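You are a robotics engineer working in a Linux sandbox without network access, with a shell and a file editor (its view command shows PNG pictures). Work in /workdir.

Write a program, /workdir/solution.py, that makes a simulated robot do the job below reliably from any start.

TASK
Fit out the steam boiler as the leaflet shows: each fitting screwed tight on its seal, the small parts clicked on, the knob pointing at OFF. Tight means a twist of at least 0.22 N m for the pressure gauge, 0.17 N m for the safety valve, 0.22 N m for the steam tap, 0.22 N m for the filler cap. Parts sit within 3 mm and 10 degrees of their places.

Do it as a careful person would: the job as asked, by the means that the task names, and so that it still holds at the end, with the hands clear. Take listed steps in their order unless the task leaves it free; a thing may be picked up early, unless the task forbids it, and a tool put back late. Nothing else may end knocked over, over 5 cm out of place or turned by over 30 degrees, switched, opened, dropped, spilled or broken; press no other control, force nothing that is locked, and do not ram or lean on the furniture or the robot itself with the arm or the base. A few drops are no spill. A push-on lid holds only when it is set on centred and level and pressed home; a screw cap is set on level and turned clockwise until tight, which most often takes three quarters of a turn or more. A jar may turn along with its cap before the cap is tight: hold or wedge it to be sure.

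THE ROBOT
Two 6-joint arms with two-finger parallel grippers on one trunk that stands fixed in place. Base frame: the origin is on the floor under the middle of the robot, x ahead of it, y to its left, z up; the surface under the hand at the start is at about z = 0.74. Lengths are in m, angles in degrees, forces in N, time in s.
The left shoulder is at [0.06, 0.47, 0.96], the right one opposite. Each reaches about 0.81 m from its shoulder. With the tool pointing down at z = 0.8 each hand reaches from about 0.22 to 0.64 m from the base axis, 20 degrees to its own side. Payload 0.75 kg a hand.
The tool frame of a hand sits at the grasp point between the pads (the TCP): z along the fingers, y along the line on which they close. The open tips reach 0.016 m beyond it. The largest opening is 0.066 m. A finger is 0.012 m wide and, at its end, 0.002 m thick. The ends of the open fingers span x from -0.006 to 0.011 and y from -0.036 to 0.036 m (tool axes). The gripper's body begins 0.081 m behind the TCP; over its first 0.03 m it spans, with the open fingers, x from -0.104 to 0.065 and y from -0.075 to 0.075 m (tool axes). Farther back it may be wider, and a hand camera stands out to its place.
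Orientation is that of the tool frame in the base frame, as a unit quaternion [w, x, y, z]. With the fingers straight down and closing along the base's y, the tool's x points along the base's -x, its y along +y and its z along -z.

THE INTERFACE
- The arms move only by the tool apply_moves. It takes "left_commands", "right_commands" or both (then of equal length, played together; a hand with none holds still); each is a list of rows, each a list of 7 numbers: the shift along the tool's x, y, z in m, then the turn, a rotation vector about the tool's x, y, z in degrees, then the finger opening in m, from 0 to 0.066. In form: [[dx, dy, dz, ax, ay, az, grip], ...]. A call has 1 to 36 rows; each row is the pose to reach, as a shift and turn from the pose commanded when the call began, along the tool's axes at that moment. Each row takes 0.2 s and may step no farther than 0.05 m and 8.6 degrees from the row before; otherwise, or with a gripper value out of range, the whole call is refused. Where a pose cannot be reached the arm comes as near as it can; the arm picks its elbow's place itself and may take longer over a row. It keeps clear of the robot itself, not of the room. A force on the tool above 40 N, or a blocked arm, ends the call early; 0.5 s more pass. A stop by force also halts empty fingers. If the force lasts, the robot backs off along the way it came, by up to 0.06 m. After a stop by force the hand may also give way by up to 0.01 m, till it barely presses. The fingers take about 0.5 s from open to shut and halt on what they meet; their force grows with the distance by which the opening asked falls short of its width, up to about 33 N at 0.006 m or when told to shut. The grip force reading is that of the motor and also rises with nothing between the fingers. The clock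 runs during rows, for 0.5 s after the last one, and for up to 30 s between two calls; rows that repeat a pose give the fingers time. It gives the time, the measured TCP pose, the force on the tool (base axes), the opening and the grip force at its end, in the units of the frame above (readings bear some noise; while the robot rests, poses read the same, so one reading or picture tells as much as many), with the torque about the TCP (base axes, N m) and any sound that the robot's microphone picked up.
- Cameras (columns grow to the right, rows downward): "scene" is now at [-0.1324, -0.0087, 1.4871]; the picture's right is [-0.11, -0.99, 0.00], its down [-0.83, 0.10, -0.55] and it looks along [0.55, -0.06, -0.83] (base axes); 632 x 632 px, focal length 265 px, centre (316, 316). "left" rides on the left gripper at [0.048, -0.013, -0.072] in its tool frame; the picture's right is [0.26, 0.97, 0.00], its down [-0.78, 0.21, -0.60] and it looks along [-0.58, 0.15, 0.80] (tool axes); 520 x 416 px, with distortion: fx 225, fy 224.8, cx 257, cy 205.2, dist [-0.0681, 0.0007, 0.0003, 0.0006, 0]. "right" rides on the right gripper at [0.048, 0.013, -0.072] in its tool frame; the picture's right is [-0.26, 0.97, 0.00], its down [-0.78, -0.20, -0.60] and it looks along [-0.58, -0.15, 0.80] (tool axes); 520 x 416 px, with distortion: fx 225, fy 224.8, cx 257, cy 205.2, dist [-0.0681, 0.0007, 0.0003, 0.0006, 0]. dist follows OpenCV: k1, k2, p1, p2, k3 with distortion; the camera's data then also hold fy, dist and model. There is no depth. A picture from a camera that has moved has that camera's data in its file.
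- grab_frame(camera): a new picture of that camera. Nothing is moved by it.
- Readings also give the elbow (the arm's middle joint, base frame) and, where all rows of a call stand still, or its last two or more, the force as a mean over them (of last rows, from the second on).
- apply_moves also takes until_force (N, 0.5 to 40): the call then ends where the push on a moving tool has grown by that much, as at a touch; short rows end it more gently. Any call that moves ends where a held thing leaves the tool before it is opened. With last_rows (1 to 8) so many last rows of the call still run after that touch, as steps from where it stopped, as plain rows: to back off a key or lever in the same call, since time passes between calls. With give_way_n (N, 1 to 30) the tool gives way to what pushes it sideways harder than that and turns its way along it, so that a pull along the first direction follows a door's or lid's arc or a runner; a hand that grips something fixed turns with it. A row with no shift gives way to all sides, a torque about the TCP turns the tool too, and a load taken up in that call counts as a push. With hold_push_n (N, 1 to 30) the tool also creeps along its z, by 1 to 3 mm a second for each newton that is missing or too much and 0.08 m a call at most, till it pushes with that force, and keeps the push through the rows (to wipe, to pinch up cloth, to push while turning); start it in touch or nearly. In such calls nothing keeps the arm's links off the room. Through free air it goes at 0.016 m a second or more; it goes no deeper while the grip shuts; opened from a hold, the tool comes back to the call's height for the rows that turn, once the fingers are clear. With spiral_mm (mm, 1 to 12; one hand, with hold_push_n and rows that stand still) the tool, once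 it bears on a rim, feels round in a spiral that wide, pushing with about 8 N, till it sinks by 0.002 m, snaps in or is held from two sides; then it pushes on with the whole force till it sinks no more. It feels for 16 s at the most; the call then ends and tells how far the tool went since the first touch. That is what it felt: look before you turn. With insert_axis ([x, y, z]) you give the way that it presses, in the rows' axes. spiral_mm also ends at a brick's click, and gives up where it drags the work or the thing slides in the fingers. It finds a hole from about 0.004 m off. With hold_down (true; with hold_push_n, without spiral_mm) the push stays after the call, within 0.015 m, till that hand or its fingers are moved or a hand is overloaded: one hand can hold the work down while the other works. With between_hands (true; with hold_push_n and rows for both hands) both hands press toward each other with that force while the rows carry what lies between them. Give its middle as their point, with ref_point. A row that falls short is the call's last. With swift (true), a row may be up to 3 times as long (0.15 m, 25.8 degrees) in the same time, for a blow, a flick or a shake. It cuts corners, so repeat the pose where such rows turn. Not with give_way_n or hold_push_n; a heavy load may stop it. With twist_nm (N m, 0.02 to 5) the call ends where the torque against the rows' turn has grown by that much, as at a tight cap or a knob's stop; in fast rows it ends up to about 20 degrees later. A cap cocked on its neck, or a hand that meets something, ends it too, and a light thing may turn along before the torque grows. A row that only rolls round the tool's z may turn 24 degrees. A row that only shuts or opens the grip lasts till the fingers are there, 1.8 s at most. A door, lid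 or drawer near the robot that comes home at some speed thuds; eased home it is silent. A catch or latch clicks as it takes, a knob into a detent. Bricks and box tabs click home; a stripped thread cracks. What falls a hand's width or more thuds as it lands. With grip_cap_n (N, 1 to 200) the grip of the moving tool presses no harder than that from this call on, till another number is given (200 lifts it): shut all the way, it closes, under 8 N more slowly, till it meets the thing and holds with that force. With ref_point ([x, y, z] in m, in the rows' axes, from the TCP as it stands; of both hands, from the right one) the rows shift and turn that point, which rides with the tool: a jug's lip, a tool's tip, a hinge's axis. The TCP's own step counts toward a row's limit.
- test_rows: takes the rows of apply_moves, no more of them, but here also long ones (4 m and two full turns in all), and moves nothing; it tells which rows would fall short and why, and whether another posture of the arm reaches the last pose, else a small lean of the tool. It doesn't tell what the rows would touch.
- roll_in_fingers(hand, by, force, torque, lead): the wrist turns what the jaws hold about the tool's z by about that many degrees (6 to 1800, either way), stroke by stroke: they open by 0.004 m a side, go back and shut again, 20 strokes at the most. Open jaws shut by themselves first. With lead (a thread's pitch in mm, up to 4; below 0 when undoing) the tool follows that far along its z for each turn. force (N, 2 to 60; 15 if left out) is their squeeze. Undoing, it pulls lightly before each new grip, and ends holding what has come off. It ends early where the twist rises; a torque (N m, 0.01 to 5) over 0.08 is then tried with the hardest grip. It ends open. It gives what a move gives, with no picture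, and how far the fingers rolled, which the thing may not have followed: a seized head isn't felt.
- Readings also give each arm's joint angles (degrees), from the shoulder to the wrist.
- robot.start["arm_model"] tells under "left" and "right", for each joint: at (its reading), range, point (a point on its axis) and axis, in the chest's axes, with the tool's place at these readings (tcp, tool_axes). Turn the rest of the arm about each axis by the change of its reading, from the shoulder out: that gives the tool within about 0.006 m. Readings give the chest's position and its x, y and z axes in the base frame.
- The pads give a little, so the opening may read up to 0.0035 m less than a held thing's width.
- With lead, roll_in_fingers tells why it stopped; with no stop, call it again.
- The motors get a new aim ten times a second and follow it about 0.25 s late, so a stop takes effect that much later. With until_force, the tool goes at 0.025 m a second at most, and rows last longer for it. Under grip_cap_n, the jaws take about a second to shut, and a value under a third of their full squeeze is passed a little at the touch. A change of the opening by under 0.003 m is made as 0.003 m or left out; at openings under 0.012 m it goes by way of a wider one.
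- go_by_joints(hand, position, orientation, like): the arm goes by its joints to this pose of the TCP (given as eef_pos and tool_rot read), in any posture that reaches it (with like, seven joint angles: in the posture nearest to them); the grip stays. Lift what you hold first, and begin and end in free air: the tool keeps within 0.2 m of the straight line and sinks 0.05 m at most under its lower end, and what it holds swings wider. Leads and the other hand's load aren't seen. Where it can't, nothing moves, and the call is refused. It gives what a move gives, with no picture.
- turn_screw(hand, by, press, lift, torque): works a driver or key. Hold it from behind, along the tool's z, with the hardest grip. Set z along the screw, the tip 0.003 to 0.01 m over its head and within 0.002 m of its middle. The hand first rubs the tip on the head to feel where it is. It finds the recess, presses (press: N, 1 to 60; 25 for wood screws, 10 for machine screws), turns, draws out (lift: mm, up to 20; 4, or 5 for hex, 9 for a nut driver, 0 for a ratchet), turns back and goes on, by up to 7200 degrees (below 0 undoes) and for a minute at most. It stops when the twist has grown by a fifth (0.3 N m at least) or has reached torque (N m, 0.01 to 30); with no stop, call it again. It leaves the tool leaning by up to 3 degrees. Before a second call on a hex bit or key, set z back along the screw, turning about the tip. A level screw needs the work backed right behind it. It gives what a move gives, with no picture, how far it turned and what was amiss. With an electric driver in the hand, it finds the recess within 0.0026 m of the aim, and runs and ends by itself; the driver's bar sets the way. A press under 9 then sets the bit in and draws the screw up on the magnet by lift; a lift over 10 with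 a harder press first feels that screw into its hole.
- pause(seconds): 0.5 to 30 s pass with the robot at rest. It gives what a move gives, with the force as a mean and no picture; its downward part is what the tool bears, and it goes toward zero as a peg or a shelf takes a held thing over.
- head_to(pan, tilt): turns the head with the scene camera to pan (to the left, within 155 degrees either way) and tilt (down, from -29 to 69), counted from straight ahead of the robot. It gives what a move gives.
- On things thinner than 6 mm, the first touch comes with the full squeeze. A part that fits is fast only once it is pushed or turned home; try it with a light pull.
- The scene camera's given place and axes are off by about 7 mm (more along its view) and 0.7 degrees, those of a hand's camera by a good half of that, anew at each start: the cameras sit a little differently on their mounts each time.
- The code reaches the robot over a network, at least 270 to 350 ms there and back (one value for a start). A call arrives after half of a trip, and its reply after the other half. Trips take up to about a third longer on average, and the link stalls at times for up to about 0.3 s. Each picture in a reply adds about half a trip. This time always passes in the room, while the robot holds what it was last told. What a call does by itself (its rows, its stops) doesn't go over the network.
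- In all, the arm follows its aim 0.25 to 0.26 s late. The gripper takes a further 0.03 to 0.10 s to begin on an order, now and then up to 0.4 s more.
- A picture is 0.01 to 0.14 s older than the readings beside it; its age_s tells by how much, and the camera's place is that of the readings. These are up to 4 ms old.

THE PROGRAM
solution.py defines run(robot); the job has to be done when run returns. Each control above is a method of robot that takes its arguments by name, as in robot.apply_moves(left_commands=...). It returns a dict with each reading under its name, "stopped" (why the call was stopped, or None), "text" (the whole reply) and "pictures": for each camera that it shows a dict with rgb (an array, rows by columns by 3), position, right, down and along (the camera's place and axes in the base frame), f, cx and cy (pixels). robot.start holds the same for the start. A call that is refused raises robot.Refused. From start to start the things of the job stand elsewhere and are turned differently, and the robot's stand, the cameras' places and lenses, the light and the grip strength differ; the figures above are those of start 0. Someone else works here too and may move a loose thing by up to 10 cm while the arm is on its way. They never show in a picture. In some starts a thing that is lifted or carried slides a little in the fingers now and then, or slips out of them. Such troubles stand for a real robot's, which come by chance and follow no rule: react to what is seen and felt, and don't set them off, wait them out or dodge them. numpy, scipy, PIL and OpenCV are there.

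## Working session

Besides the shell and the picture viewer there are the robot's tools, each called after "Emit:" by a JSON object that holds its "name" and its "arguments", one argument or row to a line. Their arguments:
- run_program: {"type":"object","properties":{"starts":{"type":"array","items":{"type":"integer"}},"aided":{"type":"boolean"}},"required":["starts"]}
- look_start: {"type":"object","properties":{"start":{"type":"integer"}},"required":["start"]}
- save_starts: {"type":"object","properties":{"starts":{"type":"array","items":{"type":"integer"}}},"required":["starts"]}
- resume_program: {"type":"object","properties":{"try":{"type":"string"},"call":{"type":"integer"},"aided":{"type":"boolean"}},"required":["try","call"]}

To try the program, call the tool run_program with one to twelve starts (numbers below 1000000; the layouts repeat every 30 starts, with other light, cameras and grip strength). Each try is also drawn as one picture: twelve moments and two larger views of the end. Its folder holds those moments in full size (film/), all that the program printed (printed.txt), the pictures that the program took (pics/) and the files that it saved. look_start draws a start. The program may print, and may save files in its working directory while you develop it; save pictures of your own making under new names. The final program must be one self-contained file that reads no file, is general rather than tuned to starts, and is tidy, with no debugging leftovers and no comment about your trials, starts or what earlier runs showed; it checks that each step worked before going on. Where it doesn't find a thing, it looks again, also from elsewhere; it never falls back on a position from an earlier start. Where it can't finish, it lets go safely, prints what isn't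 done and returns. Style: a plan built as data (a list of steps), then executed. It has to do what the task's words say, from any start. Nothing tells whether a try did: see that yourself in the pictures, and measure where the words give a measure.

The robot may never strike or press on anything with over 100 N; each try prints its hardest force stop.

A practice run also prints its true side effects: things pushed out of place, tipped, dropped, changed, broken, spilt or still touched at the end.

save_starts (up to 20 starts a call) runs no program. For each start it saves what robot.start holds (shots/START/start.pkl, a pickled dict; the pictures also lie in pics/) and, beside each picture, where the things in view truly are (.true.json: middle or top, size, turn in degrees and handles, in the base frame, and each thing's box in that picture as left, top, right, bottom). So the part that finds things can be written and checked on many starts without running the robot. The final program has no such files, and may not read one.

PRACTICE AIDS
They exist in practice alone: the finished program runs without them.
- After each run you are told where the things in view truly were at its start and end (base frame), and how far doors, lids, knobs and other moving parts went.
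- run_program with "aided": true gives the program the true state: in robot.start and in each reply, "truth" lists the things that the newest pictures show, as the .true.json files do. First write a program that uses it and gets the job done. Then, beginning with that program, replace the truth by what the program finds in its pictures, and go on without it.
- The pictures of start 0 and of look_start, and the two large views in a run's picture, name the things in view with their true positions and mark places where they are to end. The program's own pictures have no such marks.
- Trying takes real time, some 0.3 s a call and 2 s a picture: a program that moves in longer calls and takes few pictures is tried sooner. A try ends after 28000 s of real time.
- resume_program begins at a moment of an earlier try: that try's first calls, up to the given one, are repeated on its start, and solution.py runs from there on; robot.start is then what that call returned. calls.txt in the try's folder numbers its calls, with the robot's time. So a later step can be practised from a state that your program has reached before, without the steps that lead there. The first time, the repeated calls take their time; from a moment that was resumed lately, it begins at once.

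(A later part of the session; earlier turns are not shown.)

```bash
cd /workdir; cat src/h_moves.py src/i_grasps.py
```

```text
# ---------------------------------------------------------------------------- getting about and looking round

TABLE_CLUTTER = slab((230, 900), (-700, 700), (740, 815))
BOILER_CLUTTER = slab((-90, 100), (-148, 148), (0, 45))
SURVEY_POINTS = GRID[::7, ::7].reshape(-1, 2)


class Mover(World):
    """Moves one arm at a time, while the other waits aside."""

    def rest_posture(self, side):
        return solve(side, from_above(side, [0.30, 0.42 * SIGN[side], 1.06]))

    def go(self, arm, q, bulks=None):
        """Takes an arm to these joint angles by a free way."""
        for other in self.arms.values():
            if other is not arm and np.abs(other.q - self.rest_posture(other.side))[:3].max() > 12:
                self.travel(other, self.rest_posture(other.side), bulks)
        self.travel(arm, q, bulks)

    def travel(self, arm, q, bulks):
        bulks = self.bulks() if bulks is None else bulks
        arm.check_aim()
        if not arm.in_step:
            arm.jump(arm.q)
        for margin in (0.028, 0.015, 0.006):
            path = route(arm, arm.q, q, self.balls(arm), bulks, margin)
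            if path is not None:
                break
        else:
            raise Trouble(f'no free way for the {arm.side} arm')
        arm.insist(arm.glide(path[1:], pace=0.9 if margin > 0.02 and not arm.cradling else 0.5))

    def sweep(self, arm, points, worth, views, distance, most, bulks):
        """Takes pictures of those points that the views so far show least, while that pays."""
        arm.grip = WIDE if arm.held is None else arm.grip
        for _ in range(most if worth.any() else 0):
            wanted = worth * 0.3 ** self.coverage(views, points, distance)
            gain, q = self.vantage(arm, points, wanted, distance, bulks)
            if gain < 0.02 * worth.sum():
                return
            self.go(arm, q, bulks)
            views.append(self.look(arm))
            self.calibrate_on_boiler(views[-1])

    def field(self, side):
        """Points just over the table and the boiler, and how far each is this arm's to look at."""
        points = np.c_[SURVEY_POINTS, self.floor(SURVEY_POINTS) + 0.015]
        open_ = (norm(points - SHOULDER[side], axis=1) < 0.8) & (LEAFLET_BULK.moved(self.leaflet).distance(points) > 0.02)
        return points, open_ * ramp(points[:, 1] * SIGN[side], -0.08, 0.02) * ramp(np.abs(points[:, 1]), 0.7, 0.55)

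    def survey(self):
        """Calibrates both arms on the boiler and finds what lies on the table."""
        self.adopt(np.zeros(len(DOUBT)), DOUBT)
        views = [self.look(arm) for arm in self.arms.values()]
        for view in views:
            self.calibrate_mount(view)
        for side, arm in self.arms.items():
            arm.jump(self.rest_posture(side))
        for pan in (0, 25, -25, 0):
            if self.find_fixtures(self.robot.grab_frame(camera='scene')['pictures']['scene']):
                break
            self.robot.head_to(pan=pan, tilt=50)
        else:
            raise Trouble('the boiler is not in sight')
        for view in views:
            self.calibrate_on_boiler(view, searching=True)
        for side, arm in self.arms.items():
            own = [view for view in views if view.side == side and view.shows_boiler]
            for distance in (0.3, 0.24, 0.22, 0.2, 0.2, 0.24, 0.24):
                if len(own) < 5:
                    marks, bulks = apply(self.boiler, BOILER_MARKS.centres), self.bulks() + [TABLE_CLUTTER]
                    self.go(arm, self.vantage(arm, marks + 0.005 * UP, np.ones(len(marks)), distance, bulks, own)[1], bulks)
                    views.append(self.look(arm))
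                    own += [views[-1]] * self.calibrate_on_boiler(views[-1], searching=len(own) < 4)
            if len(own) < 4:
                raise Trouble(f'the {side} camera cannot make out the boiler')
            self.calibrate_colours(own)
            points, worth = self.field(side)
            self.sweep(arm, points, worth * (points[:, 2] < 0.8), views, 0.3, 7, bulks)
        self.calibrate_afresh(views)
        self.refit_leaflet(views)
        self.identify(views)
        for arm in list(self.arms.values())[::-1] * 2:
            if any(thing.T is None for thing in self.things.values()):
                points, worth = self.field(arm.side)
                self.sweep(arm, points, worth * (points[:, 2] < 0.8), views, 0.2, 4, self.bulks() + [TABLE_CLUTTER])
                self.identify(views)

    def find(self, thing, places=()):
        """Looks for a thing round where it was and the other places where it may be, then farther and farther off."""
        bulks, views = self.bulks() + [TABLE_CLUTTER, BOILER_CLUTTER.moved(self.boiler)], []
        places = [self.boiler[:3, 3] if thing.T is None else thing.centre, *places]
        thing.expected, thing.T = [] if thing.T is None else [thing.T], None
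        arms = sorted(self.arms.values(), key=lambda arm: norm(places[-1] - SHOULDER[arm.side]))
        for radius, distance, most in ((0.06, 0.19, 3), (0.15, 0.22, 3), (0.3, 0.26, 4), (2, 0.26, 7), (2, 0.2, 8)):
            for arm in arms:
                if thing.T is not None:
                    return
                points, worth = self.field(arm.side)
                off, count = norm(points[:, None, :2] - np.array(places)[:, :2], axis=2).min(1), len(views)
                self.sweep(arm, points, worth * (off < radius), views, distance, most, bulks)
                if len(views) > count:
                    self.review(views)
        if thing.T is None:
            raise Hopeless(f'the {thing.name} is nowhere to be seen')


# ---------------------------------------------------------------------------- choosing how to take a thing

HOVER = 0.04
DESCENT = list(shift(z=np.array([0, 0.015, HOVER])))
REGRASP_COST = 2.0
TAKEABLE = 4.0
SHOVE, LOW_SHOVE = 0.035, 0.009
PRYING = 0.036
SPOTS = np.insert(GRID[8::3, ::3].reshape(-1, 2), 2, TABLE + 0.01, axis=1)
BETWEEN_ARMS = np.array([0.3, 0, TABLE])
ATTITUDES = np.random.default_rng(0).uniform((0, -55, 0), (68, 55, 360), (2400, 3))
Grasp = namedtuple('Grasp', 'arm hold tool point index')
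Pusher = namedtuple('Pusher', 'arm width end load')
Shove = namedtuple('Shove', 'cost pusher tool way', defaults=[None] * 3)


def awkwardness(arm, tools, width, bulks, moves=DESCENT):
    """The cost of each tool pose, with these moves from it; infinite where there is no reach or no room."""
    cost = (angle_between(tools[:, :3, 2], -UP) / 60) ** 2
    cost[cost > 1.4] = np.inf
    spare, room = np.full(len(tools), 99.0), np.full(len(tools), 1.0)
    q = arm.joints_for(tools)
    cost += ramp(q[:, 2], 70, 40) ** 2 + ramp(q[:, 4], 35, 15) ** 2
    for move in moves:
        open_ = np.isfinite(cost)
        spare[open_] = np.minimum(spare[open_], slack(arm.joints_for(move @ tools[open_])))
        cost[spare < 0] = np.inf
    for move in moves:
        open_ = np.isfinite(cost)
        if open_.any():
            room[open_] = np.minimum(room[open_], clearance(move @ tools[open_], hand_balls(width), bulks))
        cost[room < 1.5 * MM] = np.inf
    return cost + ramp(spare, 16, 0) ** 2 + 2 * ramp(room, 9 * MM, 0) ** 2


def pusher(arm, rake=None, in_hand=None):
    """A hand's shut fingertips, or the top end of a part that it holds by the foot."""
    if rake is None:
        return Pusher(arm, 0, TIP - 4 * MM * UP, hand_balls(0)[:12])
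    return Pusher(arm, rake.holds[-1].width, apply(in_hand, (rake.height - 3 * MM) * UP), rake.surface(in_hand)[24::2])


class Planner(Mover):
    """Chooses the arm, the grasp, and any shove or stop on the table by which a thing gets to its place."""

    def grasp_costs(self, holds, T, bulks, play=0.005, dropping=False):
        """The cost of each grasp on a thing at pose T, by arm, hold, lean and azimuth."""
        costs = np.full((2, len(holds), len(LEANS), len(AZIMUTHS)), np.inf, np.float32)
        for i, arm in enumerate(self.arms.values()):
            for j, hold in enumerate(holds):
                tools = (T @ hold.drops if dropping else T) @ hold.tools[hold.fits.any(1)]
                costs[i, j, hold.fits.any(1)] = awkwardness(arm, tools.reshape(-1, 4, 4), hold.opening(play),
                                                            bulks).reshape(tools.shape[:2]) + 0.3 * j * (not hold.aside)
                costs[i, j] += 0.8 * hold.loose * ramp(np.abs(LEANS[:, None] + 15), 15, 35)  # the camera should face it
        return costs

    def grasp_at(self, holds, index):
        side, kind, lean, azimuth = index
        hold = holds[kind]
        return Grasp(self.arms[SIDES[side]], hold, hold.tools[lean, azimuth], hold.points[lean], tuple(index))

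    def best_grasp(self, hold, T, bulks, across):
        """The easiest grasp without play; its fingers close square to a level direction, if one is given."""
        costs = self.grasp_costs([hold], T, bulks, 0) + 5 * ((T @ hold.tools)[..., :3, 1] @ across) ** 2
        if np.isinf(costs.min()):
            raise Trouble('there is no room for a hand')
        return self.grasp_at([hold], np.unravel_index(costs.argmin(), costs.shape))

    def by_spin(self, thing, T, spins, bulks, dropping=False):
        """The poses that T gives at these steps of spin, and what each grasp costs there."""
        costs = self.grasp_costs(thing.holds, T, bulks, 0.004, dropping)
        return [(T @ rot('z', AZIMUTHS[k]), np.roll(costs, -k, -1)) for k in spins]

    def crowding(self, thing, bulks):
        """How hemmed in the thing would be at each of the table's spots; infinite where it would not fit."""
        inland = -TABLE_TOP.moved(self.boiler).distance(SPOTS) - 0.015
        room = np.min([inland] + [bulk.distance(SPOTS) for bulk in bulks], 0) - thing.shape.radius
        return np.where(room > 0.006, 0.08 * ramp(room, 0.05, 0), np.inf)

    def side_spots(self, thing, bulks):
        """A free place on the table in front of each arm."""
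        crowding = self.crowding(thing, bulks)
        return [SPOTS[np.argmin(norm(SPOTS[:, :2] - (0.42, 0.33 * SIGN[side]), axis=1) / 3 + crowding), :2] for side in SIDES]

    def middle_spot(self, thing, bulks):
        """A free place on the table that both hands can get at."""
        def cost(option):
            T = thing.resting(thing.tilts[0], *option[1], TABLE)
            return 10 * option[0] + self.grasp_costs(thing.holds[:1], T, bulks).min((1, 2, 3)).max()

        far, options = np.max([norm(SPOTS - SHOULDER[side], axis=1) for side in SIDES], 0) + self.crowding(thing, bulks), []
        for _ in range(5):
            options.append((far.min(), SPOTS[far.argmin(), :2]))
            far[norm(SPOTS - SPOTS[far.argmin()], axis=1) < 0.035] = np.inf
        return min(options, key=cost)[1]

    def parking(self, thing, tilts=None):
        return self.stops(thing, self.side_spots(thing, self.bulks()), self.bulks(), True, tilts)

    def stops(self, thing, spots, bulks, dropping, tilts=None):
        """The poses in which the thing could be set down at these spots, with the grasps' costs."""
        found = []
        for x, y in spots:
            for tilt in tilts or thing.tilts:
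                T = thing.resting(tilt, 0, 0, TABLE)
                spins = [k for k, spin in enumerate(AZIMUTHS) if thing.lowest(T @ rot('z', spin)) > TABLE - 2 * MM]
                for yaw in [0] if tilt == 0 else range(0, 360 * (tilt < 160), 30):
                    found += self.by_spin(thing, shift(x, y) @ rot('z', yaw) @ T, spins, bulks, dropping)
        return found

    def taking_costs(self, thing, T, bulks):
        """The costs of the grasps that fit. A rising hand strays along its reach, so rings are best pinched across it;
        a tilted one is best taken at its top."""
        ground = self.floors(apply(T, thing.middle)[:2], thing.radius).min()
        T = above(T, np.clip(ground - thing.lowest(T), 0, 3 * MM))
        costs = np.where([hold.fits for hold in thing.holds], self.grasp_costs(thing.holds, T, bulks), np.inf)
        for j, hold in enumerate(thing.holds):
            for i, side in enumerate(SIDES * hold.loose):
                costs[i, j] += ((T @ hold.tools)[..., :3, 1] @ unit(T[:3, 3] - SHOULDER[side])) ** 2 \
                    + 20 * ramp(tilt_of(T), 22, 40)
            if hold.aside:
                heights = apply(T @ rot('z', AZIMUTHS), (0, hold.aside * MM, 0))[:, 2]
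                costs[:, j] += np.inf if on_peg(thing, T, 15) else 2.5 * ramp(heights.max() - heights, 0, 6 * MM)
        return costs

    def plan_transfer(self, thing, goals, bulks):
        """The first carry of the cheapest way to one of the goals: its cost, the grasp, the pose to set the
        thing at, and whether that is a goal."""
        taking = self.taking_costs(thing, thing.T, bulks)
        own = np.where([[hold.fits for hold in thing.holds]] * 2, 0, np.inf).astype(np.float32)
        for side, kind, lean, _ in thing.failed:
            own[side, kind, max(lean - 1, 0):lean + 2] += 1.2
        places, onward = goals, 2 * np.array([cost for _, cost in goals]) + own
        if (taking + onward).min() > REGRASP_COST + 1:
            spots = [self.middle_spot(thing, bulks), *self.side_spots(thing, bulks)]
            stops = self.stops(thing, spots, bulks, False)
            places, retaking = goals + stops, np.array([cost for _, cost in stops]) + own
            setting = np.array([cost for _, cost in self.stops(thing, spots, bulks, True)]) + own \
                if thing.is_ring else retaking
            for _ in range(2):
                rest = (retaking + onward.min(0)).min((1, 2, 3, 4), keepdims=True)
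                onward = np.vstack([onward[:len(goals)], setting + rest + REGRASP_COST])
        total = taking + onward
        place, *index = np.unravel_index(total.argmin(), total.shape)
        return total.min(), self.grasp_at(thing.holds, index), places[place][0], place < len(goals)

    def plan_pry(self, ring, under, bulks):
        """The arm, its fingertip, and the tool poses that take this tip that far under the ring's edge, up and across
        the peg, in a level frame whose y points to that edge."""
        frames, options = shift(*ring.T[:2, 3], TABLE + PEG_SEAT) @ rot('z', AZIMUTHS), []
        after = [min(self.taking_costs(ring, T, bulks).min(), 9) for T in frames @ leaning(ring)]
        path = shift(0, ring.radius - np.array([-4 * MM, under, under + 6 * MM, under + 0.014]),
                     np.array([-4.5, -4.5, 6.5, 11]) * MM)
        for arm in self.arms.values():
            for s in (1, -1):
                tip = TIP + [0, s * PRYING / 2, 0]
                tools = path @ rot('x', 135) @ rot('z', 90 + 90 * s) @ pose(-tip)
                costs = np.maximum(*(awkwardness(arm, frames @ tools[i], PRYING, bulks) for i in (0, -1))) \
                    + after + frames[:, :3, 1] @ (10 * ring.T[:3, 2] - 2500 * norm(self.dragged) * self.dragged)
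                options.append((costs.min(), arm, tip, tools, frames[costs.argmin()]))
        cost, *best = min(options, key=lambda option: option[0])
        if np.isinf(cost):
            raise Trouble(f'no hand can get under the {ring.name}')
        return best

    def escapes(self, thing, bulks):
        """The straight ways along which a thing could slide to where it can be taken: cost, direction and length.
        Those that lead close by something cost more."""
        points, found = thing.surface(above(thing.T, 3 * MM))[:, :3], []
        edge = (BOILER_TOP if thing.centre[2] > self.boiler[2, 3] else TABLE_TOP).moved(self.boiler)
        least = min(0, *(bulk.distance(points).min() for bulk in bulks)) - MM
        brink = max(-0.015, edge.distance(points).max())
        for way in rot('z', AZIMUTHS)[:, :3, 0]:
            cost = 0
            for length in np.arange(0.02, 0.2, 0.02):
                swept = points + way * np.array([length, length - 0.01])[:, None, None]
                room = min(bulk.distance(swept).min() for bulk in bulks)
                if room < least or edge.distance(swept).max() > brink:
                    break
                cost += 0.5 + 0.4 * ramp(room, 0.025, 0)
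                taking = self.taking_costs(thing, pose(way * length) @ thing.T, bulks).min()
                if taking < TAKEABLE - 0.4:
                    found.append((cost + taking / 2, way, length))
                    break
        return sorted(found, key=lambda escape: escape[0])

    def shove_at(self, pusher, thing, T, way, bulks):
        """The easiest shove along a way for a thing at pose T: low down and with room to spare, if that can be.
        It is sought over the hand's attitude, and the pusher's height and its distance from the thing, more widely
        after each miss. A ring that lies flat is dragged by its hole."""
        arm, own, foot = pusher.arm, [bulk.moved(T) for bulk in thing.bulks], apply(T, thing.shape.centre)
        foot[2], zeal = thing.lowest(T), min(thing.misses, 3)
        behind, height = np.mgrid[:60, :70].reshape(2, -1, 1) * MM
        inside = np.min([bulk.distance(foot - behind * way + height * UP) for bulk in own], 0) < 0
        flank = behind[inside].max(initial=0)
        highest = height[inside & (behind[:, 0] > flank - (1.5 + 4 * zeal) * MM)].max(initial=LOW_SHOVE + 3 * MM) - 3 * MM
        balls = np.vstack([pusher.load, hand_balls(pusher.width)])
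        if lies_flat(thing, T):
            own, flank, highest = [], -max(0.01, thing.radius - 0.005), LOW_SHOVE

        def judged(x):
            gap_, rise = np.clip(x[:, 3:], (0.01, LOW_SHOVE), (0.025, highest)).T
            tools = from_above(arm.side, foot - np.outer(flank + gap_, way) + np.outer(rise, UP), *x.T[:3]) @ pose(-pusher.end)
            room = (slack(arm.joints_for(tools)) + 1) * 2 * MM
            checks = [(0 * UP, bulks, MM), (way * SHOVE * 0.7, bulks, 0)]
            for move, obstacles, less in checks + [(lift * UP, own, 4 * MM) for lift in (0, 0.015) if own]:
                open_ = room > -0.012
                room[open_] = np.minimum(room[open_], clearance(pose(move) @ tools[open_], balls, obstacles, 0.012) - less)
            cost = (x[:, 0] / 70) ** 2 + 70 * (rise - LOW_SHOVE) + 30 * gap_ + 2 * ramp(room, 8 * MM, 0) ** 2
            return cost + np.maximum(-room, 0) / MM, room, tools

        count = 600 * (1 + zeal)
        seeds = np.c_[ATTITUDES[:count], np.full(count, 0.013), np.resize([LOW_SHOVE, highest, highest], count)]
        costs, room, _ = judged(seeds)
        if room.max() > -0.009:
            x, _ = search(lambda x: -judged(x)[0], np.diag([5, 8, 12, 0.003, 0.005]) ** 2,
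                          seeds[np.argsort(costs)[:12]], 5 + zeal)
            (cost,), (room,), (tool,) = judged(x[None])
            if room > -3 * MM:
                return Shove(cost, pusher, tool, way)
        return Shove(np.inf)

    def plan_shove(self, pushers, thing, escapes, bulks):
        """The first shove along the cheapest escape that one of these pushers can see through, or failing that,
        both arms with a rake in turn."""
        best = Shove(np.inf)
        for (cost, way, length), pusher_ in product(escapes, pushers):
            def cost_at(gone, arms):
                return min(self.shove_at(pusher_._replace(arm=arm), thing, pose(way * gone) @ thing.T, way, bulks).cost
                           for arm in arms) / 2

            if cost + 0.5 < best.cost:
                first = self.shove_at(pusher_, thing, thing.T, way, bulks)
                worst = first.cost / 2
                if cost + worst < best.cost and length > 0.05:
                    worst = max(worst, cost_at(length - 0.025, [pusher_.arm]))
                    if pusher_.width and np.isinf(min(worst, best.cost)):
                        worst = 9 + max(cost_at(gone, self.arms.values()) for gone in np.arange(0.03, length, 0.03))
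                best = min(best, first._replace(cost=cost + worst), key=lambda shove: shove.cost)
        return best

    def rake_costs(self, rake, thing, escapes, bulks):
        """For each grasp on the rake, the cost of shoving the thing clear with it; the straighter it is held the better."""
        hold, costs = rake.holds[-1], np.full((2, len(rake.holds), len(LEANS), len(AZIMUTHS)), np.inf, np.float32)
        for (i, arm), (lean, next_lean) in product(enumerate(self.arms.values()), ((0, 1), (-1, -2))):
            cost = self.plan_shove([pusher(arm, rake, inverse(hold.tools[lean, 0]))], thing, escapes, bulks).cost
            costs[i, -1, lean], costs[i, -1, next_lean] = cost, cost + 0.4
        return costs - min(costs.min(), 99)
```

```bash
cd /workdir; cat src/j_hands.py
```

```text
# ---------------------------------------------------------------------------- taking and setting down


def unspun(T, like):
    """T turned about its own axis to be as near as it can to another pose."""
    return T @ rot('z', heading(T[:3, :3].T @ like[:3, 0]))


def on_boiler(site, height):
    """The pose, in the boiler's frame, of an upright thing on a site with its lower end that high (mm)."""
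    return shift(*np.array([*SITES[site], height]) * MM)


class Handler(Planner):
    """Takes things, carries them and sets them down, looking before and after."""

    def set_grip(self, arm, width, force=200):
        arm.grip = width
        arm.command([arm.aim], wait=1, grip_cap_n=force)

    def shut(self, arm, thing, hold, force):
        self.set_grip(arm, 0, force)
        if abs(arm.width + 0.0015 - hold.width) > 0.0045 or arm.width < 0.002:
            raise Trouble(f'the fingers missed the {thing.name}')

    def slide(self, arm, T, pace=0.3):
        arm.insist(arm.slide(T, pace=pace))

    def rise(self, arm, height=HOVER, pace=0.3):
        self.slide(arm, arm.tool_at(lifted(arm, arm.q, height)), pace)

    def hover(self, arm, T, opening):
        """Brings an empty hand to just above a tool pose."""
        arm.grip = arm.spread = opening
        self.go(arm, arm.joints_for(above(T, HOVER)))

    def merit(self, thing, T, view, outlines):
        """How well a fit is borne out by edges and colours."""
        backdrop, T = Backdrop(view, self.bodies(view, [thing])), inverse(self.camera(view)) @ T
        return agreement(outlines) + 0.3 * backdrop.overlap(thing.shape, T[None])[0]

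    def refit(self, thing, T, views, doubt):
        """Fits a thing that is close to T, whichever way its spout or its mark points."""
        T, outlines = self.refine(thing, T, views, doubt, reaches=(8, 6, 4, 3, 2, 2))
        if thing.period >= 180:
            return self.refine(thing, self.best_spin(thing, T, views, thing.shape), views, doubt, reaches=(4, 2))
        return T, outlines

    def confirm(self, thing, views):
        """Refits a resting thing to close views of it."""
        doubt = self.rest_doubt(thing, thing.T, 0.003, 4) * [1, 1, 1, 1.5, 1.5, 1, 1]
        T, outlines = self.refit(thing, thing.T, views, doubt)
        merit = self.merit(thing, T, views[-1], outlines)
        if merit < 0.5:
            wider = self.try_at(thing, thing.T, [Backdrop(view, self.bodies(view, [thing])) for view in views])
            merit, T = wider if wider[0] > merit + 0.05 else (merit, T)
        if merit < FAINT:
            raise Trouble(f'the {thing.name} is not where it was')
        thing.T = T

    def take(self, thing, grasp):
        arm, hold, planned, views, self.last_taken = grasp.arm, grasp.hold, thing.T, [], thing
        thing.tried_at.append(thing.centre)
        self.hover(arm, planned @ grasp.tool, hold.opening(0.007))
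        for height in (0.016, 0.008):
            views.append(self.look(arm))
            self.confirm(thing, views)
            target = (unspun(thing.T, planned) if hold.any_spin else thing.T) @ grasp.tool
            if norm(gap(target, planned @ grasp.tool)[3:]) > 35:
                raise Trouble(f'the {thing.name} lies otherwise than it seemed')
            self.slide(arm, above(target, height), 0.1)
        lower = min(len(thing.tried_at) - 1, 2) * MM * thing.is_ring
        arm.home_in(above(target, -lower), grasp.point, (0.6 if hold.loose else 0.8) * MM)
        if hold.loose:
            self.set_grip(arm, hold.width + 0.004)
            self.set_grip(arm, hold.width)
        elif hold.roll:  # a wedged ring would kick back under the full squeeze
            self.set_grip(arm, 3.1 * MM)
        else:
            self.shut(arm, thing, hold, thing.squeeze)
        in_hand = inverse(arm.tool) @ (thing.T if thing.period else unspun(thing.T, planned))
        off_centre = apply(in_hand @ grasp.tool, grasp.point)[1]
        arm.held, arm.grasp, arm.in_hand = thing, grasp, shift(y=-off_centre) @ in_hand
        if thing.is_ring:
            arm.ease_up(7 * MM, grasp.point)
        if hold.roll:
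            self.shut(arm, thing, hold, thing.squeeze)
        self.rise(arm, pace=0.12)
        view = self.look(arm)
        try:
            self.check_hand(arm, view)
        except Trouble:
            self.confirm(thing, [view])
            arm.held = None
            raise Trouble(f'the {thing.name} has stayed where it was') from None
        thing.tried_at = []

    def check_hand(self, arm, view):
        """Measures how the held thing sits between the fingers. That it has slid or swung is believed only where
        this fits the picture clearly better. A cradled ring cannot be beyond the tips."""
        thing, grasp, guess, back = arm.held, arm.grasp, arm.in_hand, inverse(arm.mount)
        pivot, others, eye = apply(grasp.tool, grasp.point), self.bodies(view, [thing]), arm.mount[:3, 3]
        doubt = np.diag([2 * MM, 0.5 * MM, 2 * MM, 6 if grasp.hold.aside else 1.5, 5, 1.5, 4]) ** 2
        backdrop = Backdrop(view, others)

        def place(x):
            return back @ vary(guess, pivot, x)

        def judged(start, spread, handicap=0.0):
            x, _, outlines = fit([(view, thing.shape, place, others)], spread, start, (9, 7, 5, 3, 2, 2))
            return self.merit(thing, arm.tool @ vary(guess, pivot, x), view, outlines) - handicap, vary(guess, pivot, x)

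        fits = [judged(None, doubt)]
        if not thing.is_ring:
            fits.append(judged(None, doubt * [0.25, 1, 0.25, 0.01, 0.001, 0.01, 1], -0.02 if thing.tilts[0] else -0.06))
        if fits[0][0] < (SURE if thing.is_ring else LIKELY):
            fits.append(judged(search(lambda x: backdrop.overlap(thing.shape, place(x)), 4 * doubt)[0], 4 * doubt, 0.08))
        merit, T = max(fits, key=lambda found: found[0])
        if merit < (0.5 if arm.cradling else 0.18):
            raise Trouble(f'the {thing.name} is not seen in the hand')
        if arm.cradling:
            ray = apply(T, thing.middle) - eye
            T = pose(ray * min(0, (TIP[2] - eye[2]) / ray[2] - 1)) @ T
        arm.in_hand = view.in_hand = T if thing.period else unspun(T, inverse(grasp.tool))

    def let_go(self, arm):
        thing = arm.held
        thing.T, arm.held = arm.tool @ arm.in_hand, None
        self.set_grip(arm, arm.grasp.hold.opening(0.004), thing.squeeze)
        self.rise(arm)

    def landing(self, arm, place):
        """The tool pose that sets the held thing at a place, as nearly so as leaves the hand room and reach."""
        thing, planned, bulks = arm.held, place @ arm.grasp.tool, self.bulks()
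        slip, pivot = gap(place @ inverse(arm.in_hand), planned), apply(planned, arm.grasp.point)
        for share in (0,) if arm.grasp.hold.roll else (1, 0.6, 0.3, 0):
            T = nudge(planned, slip * share * [0, 0, 0, 1, 1, 1], pivot)
            T = pose(apply(place, thing.middle) - apply(T @ arm.in_hand, thing.middle)) @ T
            tips = apply(T, hand_balls(arm.width)[:6, :3] * np.array([[[1, 1, 1]], [[1, -1, 1]]]))[..., 2].min()
            T = above(T, TABLE - min(thing.lowest(T @ arm.in_hand) + 0.5 * MM, tips))
            if clearance(T, hand_balls(arm.width + 0.008), bulks)[0] > MM and slack(arm.joints_for(T)) > 2:
                break
        return T

    def set_down(self, arm, place, looking=True):
        """Sets the held thing on the table."""
        thing, drop = arm.held, place @ arm.grasp.hold.drops[arm.grasp.index[3]]
        self.go(arm, arm.joints_for(above(self.landing(arm, drop), HOVER)))
        if looking:
            self.check_hand(arm, self.look(arm))
        target = self.landing(arm, drop)
        try:
            self.slide(arm, above(target, 0.01), 0.15)
            arm.sink(target, apply(arm.in_hand, thing.middle))
        except Trouble:
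            if arm.held.lowest(arm.tool @ arm.in_hand) > TABLE + 0.025:
                raise
            arm.relax()
        self.let_go(arm)
        thing.T = pose((thing.centre - apply(drop, thing.middle)) * [1, 1, 0]) @ place
        if looking:
            self.confirm(thing, [self.look(arm)])

    def bring(self, thing, goals):
        """Gets a thing into a hand that suits one of the goals, which are poses with the costs of the grasps there;
        returns that arm and that pose."""
        self.dislodge(thing)
        for _ in range(5):
            cost, grasp, place, final = self.plan_transfer(thing, goals, self.bulks([thing]))
            if np.isinf(cost):
                raise Crowded(f'no hand can bring the {thing.name} to its place')
            thing.trying = [grasp.index]
            self.take(thing, grasp)
            if final:
                return grasp.arm, place
            self.set_down(grasp.arm, place)
        raise Trouble(f'the {thing.name} does not come to lie well')

    def move_aside(self, thing):
        self.dislodge(thing)
        self.set_down(*self.bring(thing, self.parking(thing, thing.tilts[:1])))

    def takeable(self, thing):
        """Whether a hand has an easy grasp on a loose thing. One that keeps staying where it lies is better
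        shoved first."""
        if thing.T is None or thing.fitted:
            return False
        failures = sum(norm(place - thing.centre) < 0.008 for place in thing.tried_at)
        return failures < 2 + 2 * lies_flat(thing, thing.T) \
            and self.taking_costs(thing, thing.T, self.bulks([thing])).min() < TAKEABLE

    def shove(self, thing, shove):
        arm, planned, end = shove.pusher.arm, thing.centre, shove.pusher.end
        q, start = arm.joints_for(shove.tool), apply(shove.tool, end)
        lift = UP * max(HOVER, thing.surface(thing.T)[:, 2].max() + 0.02 - start[2])
        arm.grip = 0
        self.go(arm, q + stiff_step(arm.side, q, end, lift))
        arm.relax()
        view = self.look(arm)
        if arm.held is not None:
            self.check_hand(arm, view)
            end = pusher(arm, arm.held, arm.in_hand).end
        with suppress(Trouble):  # the pusher may hide the thing
            self.confirm(thing, [view])
        start += (thing.centre - planned) * [1, 1, 0]
        arm.creep(start + lift - 0.01 * UP, end)
        back = 0.014
        if lies_flat(thing, thing.T):
            corners = pusher(arm, arm.held, arm.in_hand).load[:, :3]
            heights = apply(arm.tool, corners)[:, 2]
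            end, start[2], back = corners[heights < heights.min() + 2 * MM].mean(0), thing.lowest(thing.T), 2 * MM
        if arm.sink(pose(start + MM * UP - apply(arm.tool, end)) @ arm.tool, end, patience=6) < 0.008:
            arm.creep(start + shove.way * SHOVE, end)
            start += shove.way * (SHOVE - back)
            arm.creep(start + 0.1 * lift, end)
            thing.T, thing.tried_at = pose(shove.way * (SHOVE - 0.01)) @ thing.T, []
        arm.creep(start + lift, end)
        self.find(thing)

    def pry(self, ring, under):
        """Lifts one side of a ring over the top of its peg with one fingertip, and tips it off."""
        arm, tip, tools, frame = self.plan_pry(ring, under, self.bulks([ring]))
        self.hover(arm, frame @ tools[0], PRYING)
        views, board = [], self.things['seal board']
        for height in (0.02, 0.012):
            views.append(self.look(arm))
            self.confirm(ring, views)
            frame[:3, 3] = *ring.T[:2, 3], np.clip(ring.T[2, 3] - TABLE - PEG_SEAT, -MM, MM) + TABLE + PEG_SEAT
            self.slide(arm, above(frame @ tools[0], height), 0.1)
        for tool in tools[:2]:
            arm.home_in(frame @ tool, tip, 1.2 * MM)
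        arm.ease_up(2.5 * MM, tip)
        for tool in tools[2:]:
            self.slide(arm, frame @ tool, 0.04)
        self.rise(arm, pace=0.1)
        before = board.centre
        self.find(ring)
        self.dragged += board.centre - before

    def dislodge(self, thing):
        """Shoves a thing that no hand can take till one can: with the fingertips, or else with a long part as a rake.
        Parts that are in the way of that are moved aside. A ring is pried off its peg."""
        shoves, moved = 0, [thing]
        for under in np.linspace(4, 6.4, 4) * MM:
            if on_peg(thing, thing.T) and not self.takeable(thing):
                self.pry(thing, under)
        while not self.takeable(thing):
            bulks, shoves = self.bulks([thing]), shoves + 1
            escapes = self.escapes(thing, bulks)
            shove = self.plan_shove([pusher(arm, arm.held, arm.in_hand) for arm in self.arms.values()], thing, escapes, bulks)
            if shove.pusher and shoves < 16:
                self.shove(thing, shove)
            elif self.taking_costs(thing, thing.T, bulks).min() < np.inf:
                break
            elif shoves >= 16 or not self.get_help(thing, escapes, moved):
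                raise Trouble(f'no hand can get at the {thing.name}')
        if shoves:
            self.clear_hands()

    def get_help(self, thing, escapes, moved):
        """Takes a rake with which the thing can be shoved, or else moves one more of its neighbours aside."""
        self.clear_hands()
        for rake in (self.things[name] for name in RAKES):
            if self.takeable(rake):
                goals = [(rake.T, self.rake_costs(rake, thing, escapes, self.bulks([thing, rake])))]
                if self.plan_transfer(rake, goals, self.bulks([rake]))[0] < np.inf:
                    return self.bring(rake, goals)
        return self.make_room(thing.centre, moved)

    def make_room(self, place, moved):
        """Moves aside the loose part that is nearest to a place, of those not yet moved."""
        for other in sorted(self.placed(moved), key=lambda other: norm(other.centre - place)):
            if norm(other.centre - place) < 0.2 and other.holds and not on_peg(other, other.T) and self.takeable(other):
                moved.append(other)
                self.move_aside(other)
                return True
        return False

    def clear_hands(self):
        """Gets the hands empty and up in free air; returns the places where what they held may be."""
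        places = []
        for arm in self.arms.values():
            thing, low = arm.held, arm.tool[2, 3] < 0.98
            if low or thing is not None:
                arm.relax()
            if thing is not None:
                places.append(apply(arm.tool @ arm.in_hand, thing.middle))
                arm.held = thing if arm.width > 0.002 else None
            if arm.held is None and arm.grip < arm.spread:
                self.set_grip(arm, arm.spread)
            if low and not arm.slide(arm.tool_at(lifted(arm, arm.q, HOVER)), pace=0.12):
                arm.relax()
                arm.held = None
                self.set_grip(arm, min(arm.spread + 0.01, WIDE))
                self.rise(arm, pace=0.12)
            if arm.held is not None:
                cost, place = min(((costs[arm.grasp.index], T) for T, costs in self.parking(thing)), key=lambda stop: stop[0])
                self.set_down(arm, place if np.isfinite(cost) else thing.T, looking=False)
                places.append(thing.centre)
            if arm.tool[2, 3] < 0.96:
                self.travel(arm, lifted(arm, arm.q, 0.08), None)
        return places

    def boiler_seen(self, view, site):
        """The boiler's pose as this one view shows it, which holds for small moves of that arm."""
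        guess, back, centre = self.boiler, inverse(self.camera(view)), np.r_[SITES[site], 0] * MM
        doubt, others = np.diag([1.5 * MM] * 3 + [0.5] * 3 + [0.01]) ** 2, self.boiler_target(view)[3]

        def place(x):
            return back @ vary(guess, centre, x)

        x = fit([(view, BOILER_MARKS, place, others + [(BOILER_CASE, back @ guess)])], doubt, reaches=(7, 5, 3, 2))[0]
        return vary(guess, centre, fit([(view, BOILER, place, others)], doubt, x, (2, 2))[0])

    def sight(self, arm, site, rest):
        """Looks at the held thing and the boiler; returns the tool pose that puts the thing at a pose on a site."""
        view = self.look(arm)
        self.check_hand(arm, view)
        target = self.boiler_seen(view, site) @ rest @ inverse(arm.in_hand)
        if clearance(target, hand_balls(arm.width), self.bulks())[0] < -3 * MM or slack(arm.joints_for(target)) < -6:
            raise Trouble(f'the {arm.held.name} sits badly in the hand')
        return target

    def line_up(self, arm, site, rest, entry):
        """Brings the held thing over a site, its lower end just above the entry; returns the tool pose at which
        it would rest there in a pose given in the boiler's frame."""
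        clear = entry - arm.held.lowest(rest)
        self.go(arm, arm.joints_for(above(self.boiler @ rest @ inverse(arm.in_hand), clear + 0.03)))
        for tries in range(4):
            for height, across in ((14, 3), (4, 1.5), (3, 0.45)):
                target = self.sight(arm, site, rest)
                arm.home_in(above(target, clear + height * MM), arm.in_hand[:3, 3], across * MM)
            if norm(arm.error(target, arm.in_hand[:3, 3])[:2]) < (0.7 + 0.3 * tries) * MM:
                return target
            self.rise(arm, 0.022)
        raise Trouble(f'the {arm.held.name} does not come into line')

    def inspect(self, arm, thing, site):
        """Looks for a thing at each height at which it may be on its site; returns its pose from that site."""
        view = self.look(arm)
        seen = self.boiler_seen(view, site) @ inverse(self.boiler)
        tipping = 4 if thing.is_ring else 1
        doubt, best = np.array([0.8 * MM, 0.8 * MM, 2.5 * MM, tipping, tipping, 0.1, 8]), (0.0, None)
        for start in sorted(thing.haunts, key=lambda T: abs(T[2, 3] - thing.T[2, 3])):
            if best[0] < SURE or thing.is_ring:
                T, outlines = self.refit(thing, seen @ unspun(start, thing.T), [view], doubt)
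                best = max(best, (self.merit(thing, T, view, outlines), T), key=lambda found: found[0])
        merit, T = best
        if merit < FAINT:
            raise Trouble(f'the {thing.name} is not seen on its site')
        thing.T = inverse(seen) @ T
        return inverse(self.boiler @ on_boiler(site, 0)) @ thing.T
```

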